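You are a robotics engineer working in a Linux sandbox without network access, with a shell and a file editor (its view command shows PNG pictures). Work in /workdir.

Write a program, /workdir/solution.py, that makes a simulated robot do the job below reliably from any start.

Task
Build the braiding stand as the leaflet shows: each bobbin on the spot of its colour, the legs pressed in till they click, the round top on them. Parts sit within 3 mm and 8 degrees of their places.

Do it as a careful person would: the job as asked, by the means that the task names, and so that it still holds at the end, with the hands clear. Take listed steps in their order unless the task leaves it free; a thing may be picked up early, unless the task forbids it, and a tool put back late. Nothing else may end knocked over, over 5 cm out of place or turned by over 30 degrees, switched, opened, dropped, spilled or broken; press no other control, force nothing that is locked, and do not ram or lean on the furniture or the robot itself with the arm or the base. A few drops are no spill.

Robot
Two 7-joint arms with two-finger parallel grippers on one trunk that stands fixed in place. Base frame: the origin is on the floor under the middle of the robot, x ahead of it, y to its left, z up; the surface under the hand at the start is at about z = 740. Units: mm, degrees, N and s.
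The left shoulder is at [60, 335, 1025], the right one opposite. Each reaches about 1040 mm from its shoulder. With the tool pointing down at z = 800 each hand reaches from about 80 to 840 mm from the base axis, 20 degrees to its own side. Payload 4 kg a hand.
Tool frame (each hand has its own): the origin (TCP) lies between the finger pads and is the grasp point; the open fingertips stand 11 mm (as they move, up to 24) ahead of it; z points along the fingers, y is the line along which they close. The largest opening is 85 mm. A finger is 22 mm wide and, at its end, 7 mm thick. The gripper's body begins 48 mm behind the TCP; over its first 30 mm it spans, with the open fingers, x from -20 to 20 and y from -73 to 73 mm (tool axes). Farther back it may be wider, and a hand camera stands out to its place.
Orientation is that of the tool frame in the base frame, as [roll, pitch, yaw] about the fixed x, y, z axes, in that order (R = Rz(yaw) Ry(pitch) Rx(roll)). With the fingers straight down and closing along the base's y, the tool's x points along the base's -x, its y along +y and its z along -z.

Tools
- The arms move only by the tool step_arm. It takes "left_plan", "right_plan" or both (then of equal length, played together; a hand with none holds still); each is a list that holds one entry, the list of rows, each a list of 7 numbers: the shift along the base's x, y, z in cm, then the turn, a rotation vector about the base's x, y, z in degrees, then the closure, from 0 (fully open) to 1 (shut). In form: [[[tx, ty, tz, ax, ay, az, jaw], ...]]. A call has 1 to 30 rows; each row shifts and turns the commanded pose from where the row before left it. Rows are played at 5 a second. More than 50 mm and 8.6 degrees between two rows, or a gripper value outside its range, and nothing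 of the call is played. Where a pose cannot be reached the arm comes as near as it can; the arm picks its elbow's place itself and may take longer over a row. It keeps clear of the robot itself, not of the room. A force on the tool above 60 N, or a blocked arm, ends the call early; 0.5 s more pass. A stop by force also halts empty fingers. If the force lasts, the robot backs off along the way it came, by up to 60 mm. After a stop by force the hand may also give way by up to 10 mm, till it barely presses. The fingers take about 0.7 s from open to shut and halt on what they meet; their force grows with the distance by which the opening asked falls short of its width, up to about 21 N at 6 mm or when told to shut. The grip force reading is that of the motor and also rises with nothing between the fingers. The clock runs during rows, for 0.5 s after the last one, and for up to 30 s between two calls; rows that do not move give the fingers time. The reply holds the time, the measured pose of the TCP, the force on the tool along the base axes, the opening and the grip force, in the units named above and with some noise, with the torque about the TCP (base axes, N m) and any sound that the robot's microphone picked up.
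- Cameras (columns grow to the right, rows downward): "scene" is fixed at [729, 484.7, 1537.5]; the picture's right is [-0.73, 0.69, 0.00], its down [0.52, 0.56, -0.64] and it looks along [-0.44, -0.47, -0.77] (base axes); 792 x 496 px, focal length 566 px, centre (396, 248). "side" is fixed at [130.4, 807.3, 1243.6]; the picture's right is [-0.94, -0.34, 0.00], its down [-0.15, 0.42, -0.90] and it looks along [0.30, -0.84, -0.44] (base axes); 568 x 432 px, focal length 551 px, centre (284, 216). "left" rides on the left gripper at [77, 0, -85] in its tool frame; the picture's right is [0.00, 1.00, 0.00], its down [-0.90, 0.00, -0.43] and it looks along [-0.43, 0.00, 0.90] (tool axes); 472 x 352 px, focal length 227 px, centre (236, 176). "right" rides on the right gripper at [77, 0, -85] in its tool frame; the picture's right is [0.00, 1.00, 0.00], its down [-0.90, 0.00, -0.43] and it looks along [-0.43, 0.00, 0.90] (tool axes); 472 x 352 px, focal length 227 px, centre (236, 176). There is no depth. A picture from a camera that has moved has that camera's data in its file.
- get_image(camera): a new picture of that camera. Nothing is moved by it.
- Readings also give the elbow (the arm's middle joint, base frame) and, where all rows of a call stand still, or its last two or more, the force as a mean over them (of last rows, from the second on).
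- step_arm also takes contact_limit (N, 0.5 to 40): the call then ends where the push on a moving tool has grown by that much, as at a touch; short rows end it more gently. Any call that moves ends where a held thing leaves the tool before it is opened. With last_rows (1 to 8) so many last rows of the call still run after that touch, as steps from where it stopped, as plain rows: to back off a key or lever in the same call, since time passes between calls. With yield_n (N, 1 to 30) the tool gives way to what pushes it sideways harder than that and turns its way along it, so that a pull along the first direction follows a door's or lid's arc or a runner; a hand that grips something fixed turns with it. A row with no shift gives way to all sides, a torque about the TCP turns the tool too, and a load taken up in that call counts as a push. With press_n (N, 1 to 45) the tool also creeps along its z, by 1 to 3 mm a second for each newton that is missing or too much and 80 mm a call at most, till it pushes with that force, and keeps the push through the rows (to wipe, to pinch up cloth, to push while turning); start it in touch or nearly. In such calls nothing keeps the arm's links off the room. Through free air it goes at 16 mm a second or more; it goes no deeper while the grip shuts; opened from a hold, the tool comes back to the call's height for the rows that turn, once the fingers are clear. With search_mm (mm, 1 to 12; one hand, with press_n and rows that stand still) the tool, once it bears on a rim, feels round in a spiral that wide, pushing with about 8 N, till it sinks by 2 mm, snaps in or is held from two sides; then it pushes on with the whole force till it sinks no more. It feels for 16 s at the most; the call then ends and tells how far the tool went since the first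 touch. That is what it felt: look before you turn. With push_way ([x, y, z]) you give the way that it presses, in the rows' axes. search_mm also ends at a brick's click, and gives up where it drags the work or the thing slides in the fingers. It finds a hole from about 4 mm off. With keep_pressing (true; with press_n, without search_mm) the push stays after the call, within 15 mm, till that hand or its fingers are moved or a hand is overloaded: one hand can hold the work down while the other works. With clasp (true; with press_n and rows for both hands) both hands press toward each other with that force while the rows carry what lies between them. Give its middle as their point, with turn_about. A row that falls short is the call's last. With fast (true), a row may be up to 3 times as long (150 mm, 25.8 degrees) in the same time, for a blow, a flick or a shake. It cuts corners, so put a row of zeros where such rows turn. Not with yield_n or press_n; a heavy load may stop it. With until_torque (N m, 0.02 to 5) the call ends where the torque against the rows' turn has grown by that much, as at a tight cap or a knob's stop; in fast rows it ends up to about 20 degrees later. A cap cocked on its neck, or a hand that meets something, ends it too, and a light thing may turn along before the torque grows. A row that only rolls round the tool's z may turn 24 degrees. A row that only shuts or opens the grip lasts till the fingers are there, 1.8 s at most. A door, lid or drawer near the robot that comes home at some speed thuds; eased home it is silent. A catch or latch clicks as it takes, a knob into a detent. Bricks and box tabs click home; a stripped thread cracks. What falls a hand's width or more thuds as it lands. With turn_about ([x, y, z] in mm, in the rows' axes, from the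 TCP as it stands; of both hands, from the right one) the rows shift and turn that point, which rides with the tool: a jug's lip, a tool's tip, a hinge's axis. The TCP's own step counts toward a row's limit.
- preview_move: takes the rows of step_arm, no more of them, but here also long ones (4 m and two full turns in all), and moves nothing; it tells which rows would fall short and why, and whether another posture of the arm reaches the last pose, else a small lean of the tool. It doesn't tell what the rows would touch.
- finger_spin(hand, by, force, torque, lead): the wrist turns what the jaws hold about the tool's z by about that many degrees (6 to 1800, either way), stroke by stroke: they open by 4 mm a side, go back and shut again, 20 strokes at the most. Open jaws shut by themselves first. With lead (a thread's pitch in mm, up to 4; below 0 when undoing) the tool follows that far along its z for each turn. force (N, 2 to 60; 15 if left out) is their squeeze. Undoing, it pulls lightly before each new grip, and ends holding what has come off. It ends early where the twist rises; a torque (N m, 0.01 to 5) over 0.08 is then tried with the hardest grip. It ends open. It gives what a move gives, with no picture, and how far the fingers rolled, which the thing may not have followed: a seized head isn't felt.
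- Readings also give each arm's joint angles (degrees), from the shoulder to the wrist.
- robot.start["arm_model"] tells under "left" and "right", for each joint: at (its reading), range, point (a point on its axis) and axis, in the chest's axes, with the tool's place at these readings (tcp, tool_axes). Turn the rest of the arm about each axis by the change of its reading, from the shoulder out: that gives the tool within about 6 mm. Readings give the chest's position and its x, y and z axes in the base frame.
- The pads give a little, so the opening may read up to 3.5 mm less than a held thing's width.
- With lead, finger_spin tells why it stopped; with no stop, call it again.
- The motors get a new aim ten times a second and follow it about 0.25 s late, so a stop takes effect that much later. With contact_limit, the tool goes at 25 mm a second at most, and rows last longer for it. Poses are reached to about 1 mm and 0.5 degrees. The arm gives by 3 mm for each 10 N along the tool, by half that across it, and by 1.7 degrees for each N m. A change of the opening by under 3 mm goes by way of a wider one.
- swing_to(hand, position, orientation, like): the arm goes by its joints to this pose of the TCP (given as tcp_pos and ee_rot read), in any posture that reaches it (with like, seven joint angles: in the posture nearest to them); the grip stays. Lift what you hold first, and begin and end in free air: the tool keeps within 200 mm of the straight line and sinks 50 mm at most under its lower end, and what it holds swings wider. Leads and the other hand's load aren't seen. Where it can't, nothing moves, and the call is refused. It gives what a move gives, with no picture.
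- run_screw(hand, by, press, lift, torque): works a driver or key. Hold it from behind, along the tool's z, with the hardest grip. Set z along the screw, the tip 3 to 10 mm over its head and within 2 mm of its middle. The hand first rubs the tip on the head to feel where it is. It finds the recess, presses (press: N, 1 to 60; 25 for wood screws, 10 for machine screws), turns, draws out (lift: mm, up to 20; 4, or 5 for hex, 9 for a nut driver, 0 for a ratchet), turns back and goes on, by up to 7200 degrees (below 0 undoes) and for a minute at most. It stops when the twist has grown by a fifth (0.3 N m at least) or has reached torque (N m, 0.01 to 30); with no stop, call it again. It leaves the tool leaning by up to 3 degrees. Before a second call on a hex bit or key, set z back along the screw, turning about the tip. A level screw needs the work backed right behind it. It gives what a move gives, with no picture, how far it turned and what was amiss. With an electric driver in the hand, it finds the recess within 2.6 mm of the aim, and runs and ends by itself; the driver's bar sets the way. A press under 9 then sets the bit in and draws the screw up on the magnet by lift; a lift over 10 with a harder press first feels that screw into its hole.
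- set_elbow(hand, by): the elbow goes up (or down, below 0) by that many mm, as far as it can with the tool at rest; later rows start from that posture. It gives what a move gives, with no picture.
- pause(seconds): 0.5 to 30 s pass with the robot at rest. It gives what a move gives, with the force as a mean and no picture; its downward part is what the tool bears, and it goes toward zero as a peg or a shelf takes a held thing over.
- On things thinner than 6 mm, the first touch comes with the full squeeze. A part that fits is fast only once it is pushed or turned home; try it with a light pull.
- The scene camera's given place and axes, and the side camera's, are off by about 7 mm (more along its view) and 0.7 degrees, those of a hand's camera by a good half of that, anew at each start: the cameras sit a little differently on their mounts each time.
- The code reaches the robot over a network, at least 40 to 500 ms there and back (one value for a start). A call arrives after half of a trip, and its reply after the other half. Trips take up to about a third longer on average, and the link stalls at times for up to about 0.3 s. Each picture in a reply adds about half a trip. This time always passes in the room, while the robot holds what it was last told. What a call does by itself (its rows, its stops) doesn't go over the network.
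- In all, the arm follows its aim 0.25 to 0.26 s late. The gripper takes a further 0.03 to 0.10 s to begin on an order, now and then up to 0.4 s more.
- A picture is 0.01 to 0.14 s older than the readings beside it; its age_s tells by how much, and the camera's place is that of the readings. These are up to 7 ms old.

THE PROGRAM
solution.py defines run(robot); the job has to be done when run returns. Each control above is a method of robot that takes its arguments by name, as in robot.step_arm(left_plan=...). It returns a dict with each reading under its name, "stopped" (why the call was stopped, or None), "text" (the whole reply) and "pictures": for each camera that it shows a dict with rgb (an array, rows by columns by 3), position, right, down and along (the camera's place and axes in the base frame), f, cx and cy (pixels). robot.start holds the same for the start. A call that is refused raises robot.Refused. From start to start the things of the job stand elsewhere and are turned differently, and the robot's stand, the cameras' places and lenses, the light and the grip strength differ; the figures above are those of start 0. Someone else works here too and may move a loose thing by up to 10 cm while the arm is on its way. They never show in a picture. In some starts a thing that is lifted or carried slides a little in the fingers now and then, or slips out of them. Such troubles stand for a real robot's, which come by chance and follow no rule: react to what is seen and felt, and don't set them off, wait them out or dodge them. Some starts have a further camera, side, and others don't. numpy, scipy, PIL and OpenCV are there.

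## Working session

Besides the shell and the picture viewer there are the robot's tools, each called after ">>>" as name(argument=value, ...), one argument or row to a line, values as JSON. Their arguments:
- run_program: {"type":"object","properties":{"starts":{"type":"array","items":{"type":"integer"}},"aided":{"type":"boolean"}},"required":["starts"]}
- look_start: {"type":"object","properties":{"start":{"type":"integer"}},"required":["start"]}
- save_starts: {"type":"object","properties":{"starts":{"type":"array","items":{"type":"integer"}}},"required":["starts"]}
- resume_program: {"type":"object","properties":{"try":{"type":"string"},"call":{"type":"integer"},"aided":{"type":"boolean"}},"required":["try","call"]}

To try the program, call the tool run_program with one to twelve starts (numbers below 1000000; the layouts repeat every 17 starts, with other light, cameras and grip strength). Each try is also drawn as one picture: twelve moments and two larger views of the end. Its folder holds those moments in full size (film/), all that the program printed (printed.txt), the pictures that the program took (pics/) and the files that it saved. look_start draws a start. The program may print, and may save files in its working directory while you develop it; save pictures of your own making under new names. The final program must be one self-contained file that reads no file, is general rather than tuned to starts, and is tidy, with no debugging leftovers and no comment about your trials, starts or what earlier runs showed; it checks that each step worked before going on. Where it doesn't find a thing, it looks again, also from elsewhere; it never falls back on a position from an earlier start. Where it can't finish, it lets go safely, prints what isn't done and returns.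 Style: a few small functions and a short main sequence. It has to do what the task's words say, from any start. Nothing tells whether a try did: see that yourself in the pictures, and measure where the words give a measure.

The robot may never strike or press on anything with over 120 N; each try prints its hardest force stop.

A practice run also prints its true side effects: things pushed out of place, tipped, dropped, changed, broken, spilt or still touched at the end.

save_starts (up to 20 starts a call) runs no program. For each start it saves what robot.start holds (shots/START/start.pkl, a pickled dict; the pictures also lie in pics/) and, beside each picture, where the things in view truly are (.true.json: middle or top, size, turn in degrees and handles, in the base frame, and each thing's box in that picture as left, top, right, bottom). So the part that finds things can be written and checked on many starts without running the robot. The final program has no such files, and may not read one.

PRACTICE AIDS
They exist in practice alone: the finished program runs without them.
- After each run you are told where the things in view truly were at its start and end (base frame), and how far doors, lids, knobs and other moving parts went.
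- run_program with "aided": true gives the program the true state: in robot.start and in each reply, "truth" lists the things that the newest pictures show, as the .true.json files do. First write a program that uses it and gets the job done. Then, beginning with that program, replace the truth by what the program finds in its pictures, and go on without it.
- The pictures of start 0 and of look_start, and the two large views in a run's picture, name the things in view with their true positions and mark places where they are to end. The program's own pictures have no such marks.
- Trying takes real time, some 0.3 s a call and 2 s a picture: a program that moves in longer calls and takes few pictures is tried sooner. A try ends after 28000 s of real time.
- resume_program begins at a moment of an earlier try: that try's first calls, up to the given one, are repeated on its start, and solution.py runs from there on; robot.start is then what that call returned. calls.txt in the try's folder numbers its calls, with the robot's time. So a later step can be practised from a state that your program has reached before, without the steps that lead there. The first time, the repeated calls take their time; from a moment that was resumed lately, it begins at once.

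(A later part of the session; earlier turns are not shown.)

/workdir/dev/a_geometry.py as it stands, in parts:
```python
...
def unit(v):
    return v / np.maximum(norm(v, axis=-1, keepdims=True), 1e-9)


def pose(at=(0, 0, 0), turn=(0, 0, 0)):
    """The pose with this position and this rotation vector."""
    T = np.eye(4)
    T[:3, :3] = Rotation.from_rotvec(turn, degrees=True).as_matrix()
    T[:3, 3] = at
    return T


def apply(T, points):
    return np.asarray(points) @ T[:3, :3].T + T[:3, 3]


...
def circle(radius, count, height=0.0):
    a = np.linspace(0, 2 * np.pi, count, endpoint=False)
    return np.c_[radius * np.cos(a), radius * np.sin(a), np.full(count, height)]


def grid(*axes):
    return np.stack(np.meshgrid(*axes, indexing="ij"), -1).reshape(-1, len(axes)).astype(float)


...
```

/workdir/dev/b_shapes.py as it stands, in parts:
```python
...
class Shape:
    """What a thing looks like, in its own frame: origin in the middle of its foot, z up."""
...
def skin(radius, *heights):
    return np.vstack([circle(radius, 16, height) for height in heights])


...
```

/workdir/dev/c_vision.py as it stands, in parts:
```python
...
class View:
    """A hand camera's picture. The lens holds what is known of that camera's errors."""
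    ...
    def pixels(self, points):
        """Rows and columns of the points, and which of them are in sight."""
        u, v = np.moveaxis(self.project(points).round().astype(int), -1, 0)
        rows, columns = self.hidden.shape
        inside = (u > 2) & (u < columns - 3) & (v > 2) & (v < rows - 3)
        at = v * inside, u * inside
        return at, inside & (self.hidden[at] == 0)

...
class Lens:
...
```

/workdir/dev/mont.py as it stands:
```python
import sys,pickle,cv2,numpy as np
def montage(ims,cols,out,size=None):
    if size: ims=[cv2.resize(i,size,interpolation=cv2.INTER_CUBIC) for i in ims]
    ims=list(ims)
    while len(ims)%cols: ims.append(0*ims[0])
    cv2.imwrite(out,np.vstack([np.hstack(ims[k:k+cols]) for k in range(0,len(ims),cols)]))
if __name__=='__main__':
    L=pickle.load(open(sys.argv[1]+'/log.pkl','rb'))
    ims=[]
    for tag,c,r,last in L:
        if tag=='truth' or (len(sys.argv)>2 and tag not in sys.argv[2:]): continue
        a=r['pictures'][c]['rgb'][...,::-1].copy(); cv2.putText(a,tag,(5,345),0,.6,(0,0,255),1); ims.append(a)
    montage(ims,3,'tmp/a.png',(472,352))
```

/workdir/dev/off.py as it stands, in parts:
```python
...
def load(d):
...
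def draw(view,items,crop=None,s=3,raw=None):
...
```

View /workdir/start0/pics/000_scene.png

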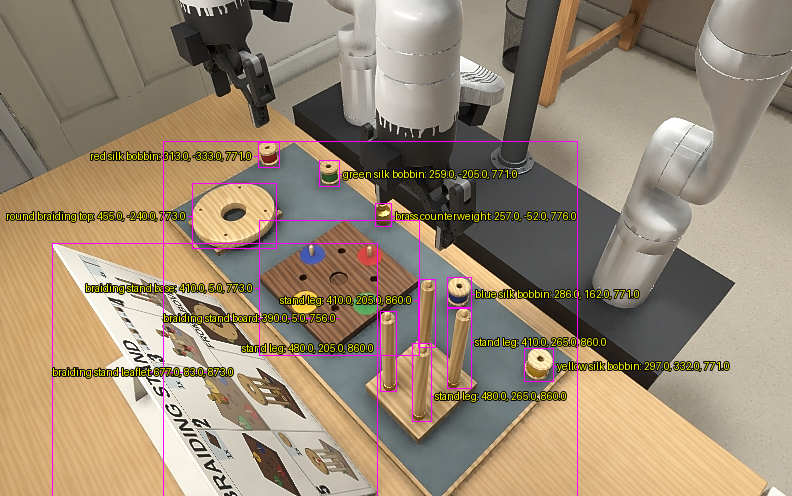

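```bash
cd /workdir && cat > tmp/m.py <<'E'
exec(open('/workdir/dev/off.py').read())
L,T,P=load('runs/006_start8')
for k,t in T.items(): print({a:b for a,b in t.items() if a!='box'})
ims=[P['left'][i]['rgb'][...,::-1] for i in (0,2,7,8,9,10)]+[P['right'][i]['rgb'][...,::-1] for i in (0,3,7,8,9,10)]
montage(ims,3,'tmp/a.png',(472,352))
E
python tmp/m.py
```

```text
{'name': 'round braiding top', 'centre': [505.0, -290.0, 773.0], 'size': [150.0, 150.0, 18.0], 'yaw': -90.0, 'tilt': 0, 'foot_top_z': [764.0, 782.0]}
{'name': 'red silk bobbin', 'centre': [291.0, -108.0, 771.0], 'size': [36.0, 36.0, 38.0], 'yaw': 162.0, 'tilt': 0, 'foot_top_z': [752.0, 790.0]}
{'name': 'blue silk bobbin', 'centre': [641.0, 280.0, 758.0], 'size': [36.0, 36.0, 38.0], 'yaw': 88.0, 'tilt': 90, 'foot_top_z': [735.0, 781.0]}
{'name': 'yellow silk bobbin', 'centre': [298.0, 123.0, 771.0], 'size': [36.0, 36.0, 38.0], 'yaw': -43.0, 'tilt': 0, 'foot_top_z': [752.0, 790.0]}
{'name': 'green silk bobbin', 'centre': [293.0, 56.0, 771.0], 'size': [36.0, 36.0, 38.0], 'yaw': -6.0, 'tilt': 0, 'foot_top_z': [752.0, 790.0]}
{'name': 'brass counterweight', 'centre': [363.0, 155.0, 776.0], 'size': [28.0, 28.0, 48.0], 'yaw': -73.0, 'tilt': 0, 'foot_top_z': [752.0, 800.0]}
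{'name': 'stand leg', 'centre': [460.0, 215.0, 860.0], 'size': [18.0, 18.0, 204.0], 'yaw': -90.0, 'tilt': 0, 'foot_top_z': [758.0, 962.0]}
{'name': 'stand leg', 'centre': [460.0, 155.0, 860.0], 'size': [18.0, 18.0, 204.0], 'yaw': -90.0, 'tilt': 0, 'foot_top_z': [758.0, 962.0]}
{'name': 'stand leg', 'centre': [530.0, 215.0, 860.0], 'size': [18.0, 18.0, 204.0], 'yaw': -90.0, 'tilt': 0, 'foot_top_z': [758.0, 962.0]}
{'name': 'stand leg', 'centre': [530.0, 155.0, 860.0], 'size': [18.0, 18.0, 204.0], 'yaw': -90.0, 'tilt': 0, 'foot_top_z': [758.0, 962.0]}
{'name': 'braiding stand base', 'centre': [460.0, -45.0, 773.0], 'size': [190.0, 190.0, 42.0], 'yaw': -90.0, 'tilt': 0, 'foot_top_z': [752.0, 794.0]}
{'name': 'braiding stand board', 'centre': [440.0, -45.0, 756.0], 'size': [720.0, 310.0, 32.0], 'yaw': -90.0, 'tilt': 0, 'foot_top_z': [740.0, 772.0]}
{'name': 'braiding stand leaflet', 'centre': [740.0, 2.0, 873.0], 'size': [420.0, 193.0, 265.0], 'yaw': -91.0, 'tilt': 0, 'foot_top_z': [740.0, 1005.0]}
```

View /workdir/tmp/a.png

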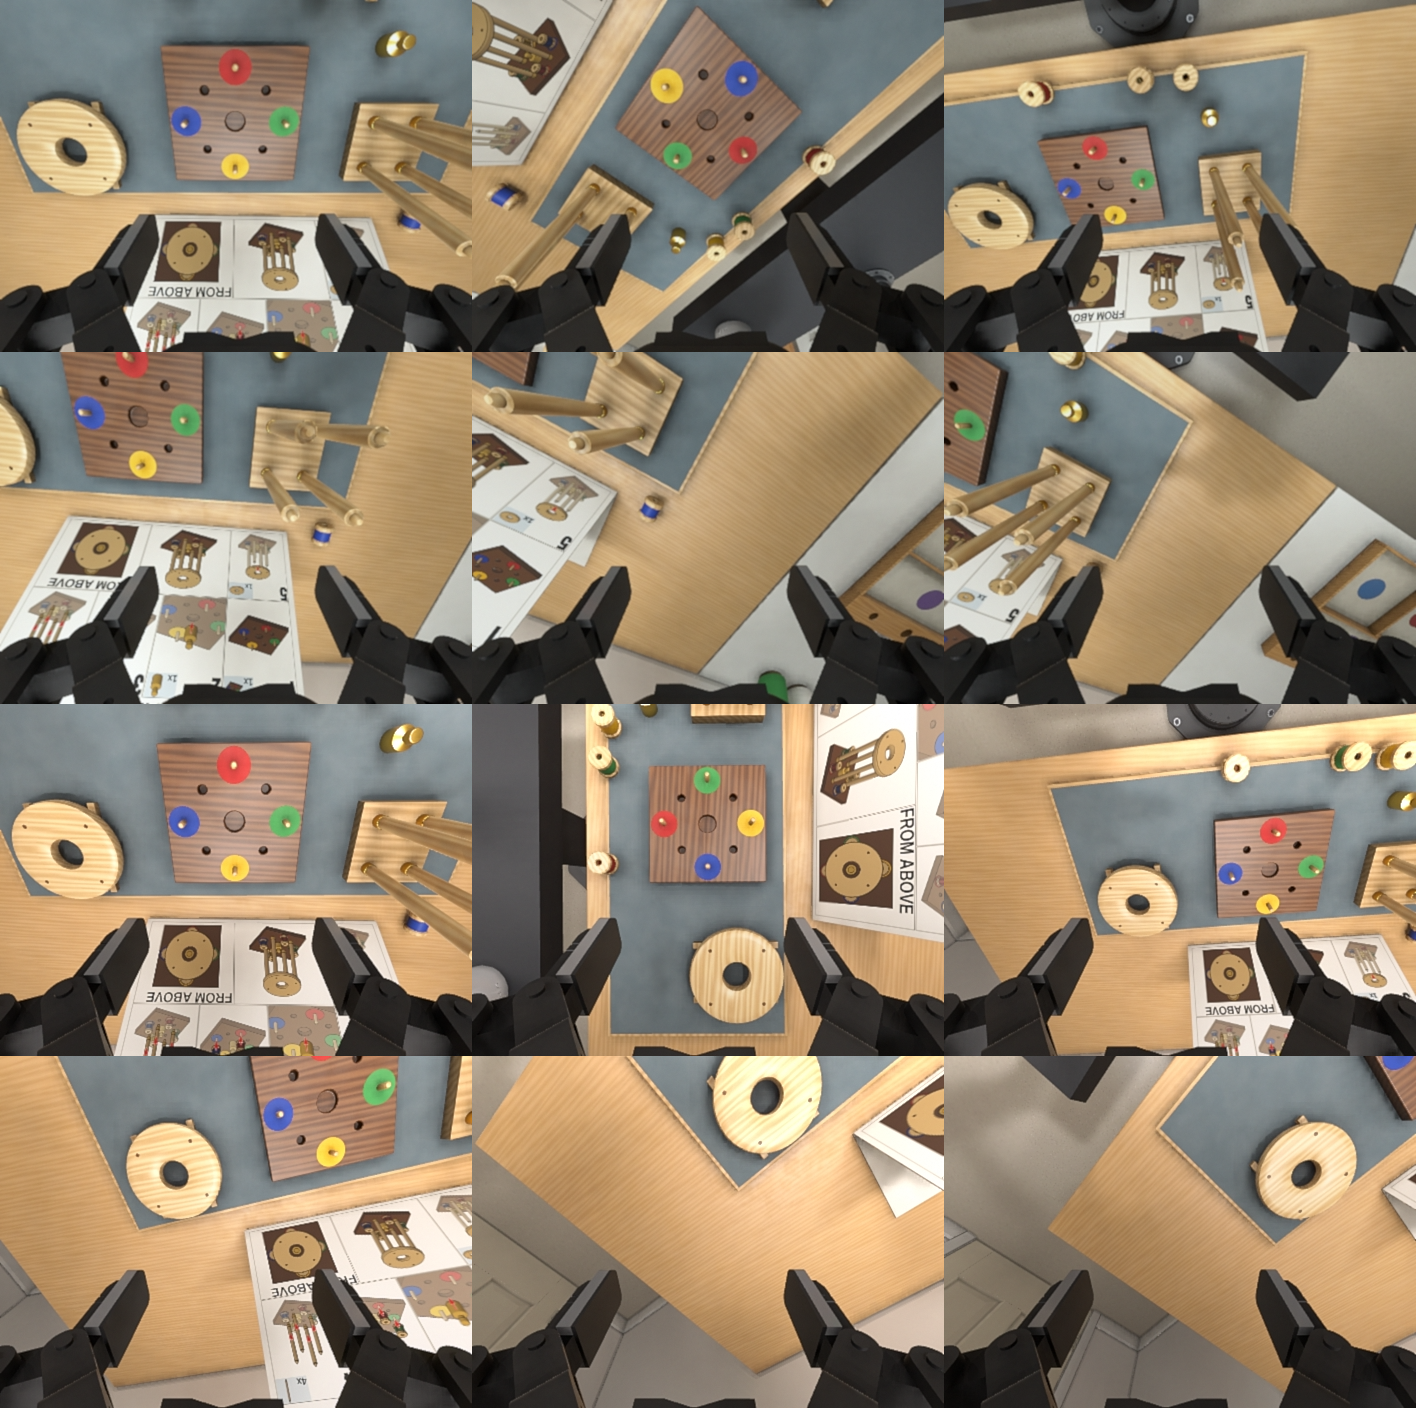

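```bash
cd /workdir && cat > dev/t_col.py <<'E'
exec(open('/workdir/dev/off.py').read())
cal=pickle.load(open('tmp/cal.pkl','rb'))
S={}
for (d,h),(mount,B) in cal.items():
    L,T,P=load(d); lens=Lens(mount); V=[View(p,lens) for p in P[h]]
    def samp(pts,vs,normals=None):
        out=[]
        for v in vs:
            at,ok=v.pixels(pts); ok&=at[0]<205
            if normals is not None: ok&=(unit(v.eye-pts)*normals).sum(1)>.45
            out.append(v.image[at][ok])
        return np.vstack(out)
    wal=np.median(samp(apply(B,circle(35,40,20)),V[:5]),0)
    sp={c:np.median(samp(apply(B,circle(14,16,20)+(*a,0)),V[:5]),0) for c,a in SPOTS.items()}
    gain=wal/wal[1]/np.array([1.38,1,.86])
    print(d[9:],h[0],'wal',wal.round(),*[f'{c} {v.round()}' for c,v in sp.items()])
    def add(k,x): S.setdefault(k,[]).append(x/gain)
    for c,a in SPOTS.items(): add('spot '+c,samp(apply(B,circle(14,16,20)+(*a,0)),V))
    add('walnut',samp(apply(B,circle(35,40,20)),V[:7]))
    add('mat',samp(apply(B,grid([-110,110],np.linspace(-90,90,9),[0])),V))
    add('table',samp(apply(B,grid(np.linspace(-50,100,9),[-420,-460],[-12])),V))
    for k,t in T.items():
        c=np.array(t['centre'])
        if 'bobbin' in k and t['tilt']==0:
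            p=skin(15.5,-6,-2,2); add('band '+k.split()[0],samp(p+c,V,unit(p*[1,1,0])))
            add('flange',samp(circle(12,8,19)+c,V))
        if 'weight' in k and t['tilt']==0:
            p=skin(14,-18,-10,-2); add('brass',samp(p+c,V,unit(p*[1,1,0])))
        if 'round' in k: add('top',samp(circle(45,20,9)+c,V))
import colorsys
for k,x in S.items():
    x=np.vstack(x).astype(np.float32); hsv=cv2.cvtColor(x[None]/255,cv2.COLOR_RGB2HSV)[0]; hsv[:,0]=(hsv[:,0]+60)%360-60
    print(f'{k:12s}',len(x),'H',np.percentile(hsv[:,0],[5,25,50,75,95]).round(),'S',np.percentile(hsv[:,1],[5,25,50,75,95]),'V',np.percentile(hsv[:,2],[5,50,95]))
E
python dev/t_col.py; python - <<'E'
import pickle
s=pickle.load(open('/workdir/shots/0/start.pkl','rb'))
m=s['arm_model']['left']
print(m.keys() if isinstance(m,dict) else type(m))
print(m)
E
grep -n "move\|pause" runs/005_start14/printed.txt | cut -c1-170 | tail -22
```

```text
start1 l wal [133. 112.  99.] red [174.  65.  65.] green [ 76. 149.  90.] yellow [209. 175.  54.] blue [ 58.  80. 163.]
start1 r wal [141. 116. 101.] red [180.  66.  65.] green [ 80. 154.  91.] yellow [223. 183.  56.] blue [ 61.  82. 161.]
start10 l wal [153. 122.  98.] red [207.  73.  67.] green [ 93. 171.  94.] yellow [247. 202.  65.] blue [ 71.  90. 167.]
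start10 r wal [162. 126. 102.] red [210.  76.  70.] green [ 99. 170.  98.] yellow [240. 198.  74.] blue [ 74.  91. 165.]
start11 l wal [159. 130. 108.] red [205.  73.  69.] green [ 92. 172.  99.] yellow [251. 205.  62.] blue [ 71.  90. 173.]
start11 r wal [150. 122. 102.] red [193.  68.  63.] green [ 87. 159.  91.] yellow [232. 189.  58.] blue [ 65.  84. 161.]
start12 l wal [113.  99.  88.] red [151.  58.  58.] green [ 64. 135.  81.] yellow [185. 160.  48.] blue [ 49.  71. 146.]
start12 r wal [155. 128. 110.] red [206.  77.  76.] green [ 91. 177. 105.] yellow [246. 208.  67.] blue [ 68.  94. 185.]
start14 l wal [119. 101.  89.] red [172.  66.  68.] green [ 73. 152.  94.] yellow [206. 177.  55.] blue [ 56.  80. 165.]
start14 r wal [122. 105.  97.] red [169.  65.  68.] green [ 73. 156.  97.] yellow [212. 185.  60.] blue [ 55.  81. 169.]
start15 l wal [144. 108.  84.] red [188.  67.  60.] green [ 86. 158.  86.] yellow [238. 190.  55.] blue [ 66.  83. 154.]
start15 r wal [159. 133. 112.] red [200.  74.  69.] green [ 90. 170.  97.] yellow [248. 203.  60.] blue [ 69.  92. 175.]
start16 l wal [124. 100.  87.] red [159.  59.  58.] green [ 73. 142.  85.] yellow [204. 167.  51.] blue [ 54.  74. 151.]
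start16 r wal [127. 105.  95.] red [173.  61.  62.] green [ 74. 144.  86.] yellow [207. 167.  51.] blue [ 54.  74. 154.]
start2 l wal [128. 100.  83.] red [168.  58.  54.] green [ 72. 135.  76.] yellow [212. 168.  46.] blue [ 57.  75. 146.]
start2 r wal [137. 113.  96.] red [182.  66.  63.] green [ 81. 154.  90.] yellow [220. 180.  53.] blue [ 60.  81. 160.]
start3 l wal [123.  90.  75.] red [174.  54.  50.] green [ 69. 121.  66.] yellow [202. 146.  40.] blue [ 56.  65. 127.]
start3 r wal [122. 107.  99.] red [168.  64.  66.] green [ 70. 143.  89.] yellow [200. 170.  54.] blue [ 54.  77. 162.]
start5 l wal [126. 100.  83.] red [158.  54.  51.] green [ 71. 133.  73.] yellow [203. 159.  44.] blue [ 54.  70. 137.]
start5 r wal [152. 116.  96.] red [190.  64.  58.] green [ 86. 150.  82.] yellow [238. 180.  49.] blue [ 66.  80. 151.]
start8 l wal [159. 133. 113.] red [199.  74.  71.] green [ 91. 170.  99.] yellow [240. 204.  71.] blue [ 70.  92. 177.]
start8 r wal [171. 135. 115.] red [218.  76.  72.] green [103. 181. 104.] yellow [254. 211.  75.] blue [ 75.  94. 178.]
start9 l wal [164. 136. 120.] red [212.  80.  79.] green [ 96. 185. 111.] yellow [254. 219.  71.] blue [ 74. 100. 195.]
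start9 r wal [152. 133. 116.] red [197.  75.  72.] green [ 89. 172. 102.] yellow [235. 203.  67.] blue [ 66.  92. 178.]
spot red     3198 H [-0.  0.  1.  1.  5.] S [0.64 0.67 0.69 0.71 0.72] V [0.64 0.8  0.98]
spot green   3610 H [ 81. 117. 119. 121. 125.] S [0.39 0.41 0.42 0.44 0.46] V [0.48 0.61 0.75]
spot yellow  3215 H [37. 38. 39. 40. 43.] S [0.68 0.76 0.78 0.8  0.81] V [0.79 0.99 1.14]
spot blue    3506 H [230. 231. 232. 233. 238.] S [0.33 0.54 0.57 0.6  0.62] V [0.51 0.63 0.77]
walnut       6720 H [13. 15. 16. 17. 18.] S [0.3  0.34 0.38 0.42 0.47] V [0.44 0.6  0.78]
mat          3135 H [  4. 217. 230. 245. 279.] S [0.02 0.04 0.06 0.09 0.22] V [0.33 0.44 0.56]
table        1017 H [25. 26. 27. 27. 28.] S [0.46 0.49 0.5  0.51 0.53] V [0.65 0.81 0.96]
top          2119 H [26. 27. 28. 29. 31.] S [0.35 0.4  0.42 0.44 0.47] V [0.8  0.96 1.11]
band blue    511 H [-19.  28. 234. 242. 269.] S [0.22 0.37 0.48 0.55 0.62] V [0.17 0.28 0.68]
flange       2230 H [26. 27. 28. 29. 32.] S [0.29 0.37 0.4  0.44 0.48] V [0.78 0.99 1.14]
band yellow  592 H [27. 34. 36. 37. 38.] S [0.52 0.71 0.81 0.85 0.87] V [0.35 0.49 0.67]
band green   405 H [ 47.  97. 109. 117. 122.] S [0.43 0.46 0.47 0.49 0.52] V [0.16 0.27 0.4 ]
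brass        591 H [32. 37. 39. 40. 42.] S [0.36 0.59 0.65 0.68 0.76] V [0.23 0.35 0.55]
band red     452 H [ 2.  3.  5.  8. 16.] S [0.61 0.74 0.76 0.78 0.81] V [0.32 0.41 0.55]
dict_keys(['at', 'range', 'point', 'axis', 'slides', 'tcp', 'tool_axes'])
{'at': [-5.27, 13.5, -34.23, 88.55, 7.66, 80.3, 150.47], 'range': [[-175.0, 175.0], [-126.0, 126.0], [-175.0, 175.0], [2.0, 145.0], [-175.0, 175.0], [-117.0, 117.0], [-175.0, 175.0]], 'point': [[60.0, 330.0, -128.4], [59.5, 335.4, 0.0], [107.8, 346.2, 204.6], [153.7, 345.1, 410.0], [329.5, 238.3, 375.7], [420.3, 186.7, 357.9], [420.2, 186.6, 190.4]], 'axis': [[0.0, 0.0, -1.0], [-0.0918, 0.9958, 0.0], [0.2325, 0.0214, 0.9724], [0.4689, 0.8735, -0.1313], [0.8577, -0.4857, -0.1684], [0.4928, 0.8702, 0.0], [0.0, 0.0, -1.0]], 'slides': [False, False, False, False, False, False, False], 'tcp': [420.2, 186.6, 48.4], 'tool_axes': [[-1.0, -0.0001, 0.0], [-0.0001, 1.0, 0.0], [0.0, 0.0, -1.0]]}
1:move left [ 418.6  380.6 1100.7] err [-1.4  0.6  0.7] [-0.1 -0.2 -0. ] t 1.0 F [-0.7, -0.2, -0.7] M [-0.03, -0.02, -0.04] w 85.4 0.1 None []
2:move right [483.9  55.  939.7] err [-1.1  0.  -0.1] [-0.  -0.   0.1] t 3.4 F [0.2, -0.9, -0.2] M [-0.01, 0.0, -0.01] w 85.3 0.1 None []
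3:move right [472.5  33.8 941.2] err [0.  0.5 1.4] [0.1 0.1 0.2] t 6.1 F [0.3, 0.1, -0.3] M [-0.01, 0.01, 0.02] w 85.3 0.0 None []
4:move right [447.3  33.2 940.3] err [-0.2 -0.1  0.5] [0.3 0.1 0.3] t 8.8 F [-0.1, 0.7, 0.3] M [0.0, -0.02, -0.02] w 85.3 0.1 None []
5:move right [410.4  55.6 935.3] err [-0.5  0.6  0.8] [0. 0. 0.] t 13.2 F [0.6, 0.0, -0.3] M [0.02, 0.01, 0.02] w 85.3 0.0 None []
6:move right [454.7 111.5 931.6] err [-5.3 -6.7  2. ] [ 0.6  0.5 10.4] t 16.3 F [-0.1, 0.0, -0.5] M [-0.02, -0.01, -0.03] w 85.3 0.0 None ['right hand out of reach, appro
7:move right [453.9 -33.3 922.3] err [-6.1 -6.7  1.3] [ 0.6 -7.6  7.1] t 19.1 F [-0.4, 0.5, -0.5] M [0.02, -0.01, -0.02] w 85.3 0.1 None []
8:move right [ 392.8 -156.4 1051.3] err [-7.2 -6.4  1.3] [4.7 0.2 9.3] t 22.2 F [0.0, -0.3, -0.3] M [0.01, 0.02, -0.01] w 85.3 0.1 None []
9:move right [ 283.2 -315.3  786.9] err [-4.8 -6.8 -0.7] [  0.5 -10.2   1.4] t 25.8 F [0.4, 0.6, 0.2] M [0.0, -0.02, 0.0] w 85.3 0.0 None []
10:move right [ 283.5 -296.7  832.1] err [-4.5 -6.2  0.3] [ 0.3 -8.3  6.4] t 27.7 F [-0.3, 0.6, 0.0] M [-0.01, -0.01, 0.01] w 85.3 0.0 None []
11:move right [ 395.2 -156.6 1049.5] err [-4.8 -6.6 -0.5] [4.8 0.5 9.2] t 30.8 F [-0.2, 0.2, 0.1] M [-0.05, 0.0, 0.03] w 85.3 0.0 None []
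12:move right [ 464.6 -349.1  839.8] err [-7.4 -7.1  0.2] [4.9 0.5 9.1] t 33.6 F [-1.1, 0.4, -0.1] M [-0.02, -0.02, -0.01] w 85.3 0.1 None []
13:move right [ 421.4 -336.6  850.4] err [-7.6 -6.2  0.9] [ 0.6  1.3 10.3] t 37.1 F [-0.9, -0.4, 0.7] M [0.02, 0.01, -0.01] w 85.3 0.1 None []
14:move right [ 423.5 -409.9  826.2] err [-5.5 -5.2  0.5] [ 0.5 -6.9  7.4] t 39.8 F [0.3, 0.4, -0.7] M [-0.03, -0.03, -0.02] w 85.3 0.0 None []
15:move right [ 394.4 -255.7 1050.5] err [-5.6 -5.7  0.5] [4.7 0.5 9.4] t 43.0 F [0.9, 0.4, -0.5] M [0.0, -0.01, 0.03] w 85.3 0.1 None []
16:move left [ 400.1  119.4 1019.8] err [ 0.1 -0.6 -0.2] [ 0.3 -0.1  0.1] t 45.1 F [-1.1, 0.3, 0.3] M [-0.01, -0.01, 0.02] w 85.4 0.0 None []
17:move right [ 394.   -76.2 1081.7] err [-6.  -6.2  1.7] [-1.9 -1.5 10.1] t 47.8 F [-1.1, -0.3, -0.1] M [0.0, -0.01, 0.0] w 85.3 0.1 None []
18:move right [ 393.6  -75.9 1081.5] err [-6.4 -5.9  1.5] [-1.8 -5.4  6. ] t 51.0 F [-0.6, -0.1, 0.3] M [-0.02, 0.04, -0.05] w 85.3 0.1 None []
19:move left [ 400.1  119.6 1019.6] err [ 0.1 -0.4 -0.4] [-0.2 -0.   0.1] t 54.5 F [-0.6, 0.9, 0.2] M [-0.01, 0.02, 0.03] w 51.0 0.0 None []
20:move left [ 400.3  119.3 1019.5] err [ 0.3 -0.7 -0.5] [0.1 0.1 0.1] t 56.8 F [-0.7, 0.4, -0.1] M [0.01, -0.01, 0.0] w 51.0 0.0 None []
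```

```bash
cd /workdir && sed -i "s|gain=wal/wal\[1\]/np.array(\[1.38,1,.86\])|gain=sp['red']+sp['green']+sp['blue']; gain/=gain.mean()|; /print(d\[9:\],h\[0\],'wal'/d" dev/t_col.py && sed -i "s|^    for k,t in T.items():|    lf=T['braiding stand leaflet']; LF=pose([*lf['centre'][:2],740],UP*(lf['yaw']+90))@pose((-97,0,0)); add('white',samp(apply(LF,np.array([[.51*z,y,z] for z in (6,12,100) for y in np.linspace(-200,200,12)])),V))\n    for k,t in T.items():|" dev/t_col.py && python dev/t_col.py
cat > tmp/m.py <<'E'
exec(open('/workdir/dev/off.py').read())
cal=pickle.load(open('tmp/cal.pkl','rb'))
def rect(x0,x1,y0,y1,z): 
    c=[(x0,y0,z),(x1,y0,z),(x1,y1,z),(x0,y1,z)]; return list(zip(c,c[1:]+c[:1]))
BOARD=Shape((310,720,12),lines=rect(-151,151,-356,356,12)+rect(0,110,175,285,32)+rect(-10,140,-299,-287,24)+rect(-10,140,-203,-191,24))
c=[(0,-210,0),(0,210,0),(135,210,265),(135,-210,265)]
LEAF=Shape((1,1,1),lines=list(zip(c,c[1:]+c[:1])))
d='runs/006_start8'; L,T,P=load(d); ims=[]
for h,i in (('left',7),('left',8),('right',7),('right',8)):
    m,B=cal[d,h]; v=View(P[h][i],Lens(m)); lf=T['braiding stand leaflet']
    ims.append(draw(v,[(BOARD,B@pose((-20,0,-12))),(LEAF,pose([*lf['centre'][:2],740],UP*(lf['yaw']+90))@pose((-97,0,0)))],s=2,raw=P[h][i])[:560])
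montage(ims,2,'tmp/a.png')
E
python tmp/m.py
```

```text
spot red     3198 H [2. 2. 3. 3. 8.] S [0.6  0.62 0.64 0.66 0.67] V [0.55 0.69 0.83]
spot green   3610 H [102. 128. 129. 129. 130.] S [0.42 0.5  0.52 0.53 0.55] V [0.5  0.63 0.77]
spot yellow  3215 H [48. 50. 50. 52. 56.] S [0.62 0.71 0.74 0.76 0.78] V [0.68 0.85 0.98]
spot blue    3506 H [224. 225. 225. 225. 227.] S [0.33 0.61 0.63 0.65 0.67] V [0.51 0.63 0.76]
walnut       6720 H [30. 32. 33. 36. 40.] S [0.18 0.24 0.28 0.32 0.39] V [0.38 0.52 0.66]
mat          3135 H [ 66. 178. 181. 183. 185.] S [0.07 0.17 0.18 0.19 0.21] V [0.33 0.43 0.54]
table        1017 H [41. 42. 43. 43. 44.] S [0.37 0.4  0.42 0.43 0.44] V [0.56 0.69 0.81]
white        3276 H [ 47.  80.  91.  99. 114.] S [0.08 0.09 0.1  0.11 0.35] V [0.5  0.73 0.93]
top          2119 H [46. 48. 49. 52. 61.] S [0.24 0.3  0.33 0.35 0.38] V [0.69 0.83 0.95]
band blue    511 H [ 34. 224. 227. 231. 245.] S [0.1  0.34 0.49 0.61 0.68] V [0.17 0.27 0.58]
flange       2230 H [45. 48. 50. 54. 71.] S [0.21 0.27 0.31 0.34 0.39] V [0.67 0.85 0.99]
band yellow  592 H [41. 44. 46. 47. 48.] S [0.44 0.67 0.78 0.82 0.85] V [0.3  0.43 0.57]
band green   405 H [ 74. 110. 120. 126. 129.] S [0.4  0.5  0.52 0.54 0.57] V [0.17 0.28 0.4 ]
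brass        591 H [42. 53. 55. 57. 72.] S [0.29 0.53 0.58 0.62 0.71] V [0.2  0.3  0.47]
band red     452 H [ 3.  4.  7. 12. 23.] S [0.55 0.69 0.72 0.74 0.78] V [0.28 0.35 0.47]
```

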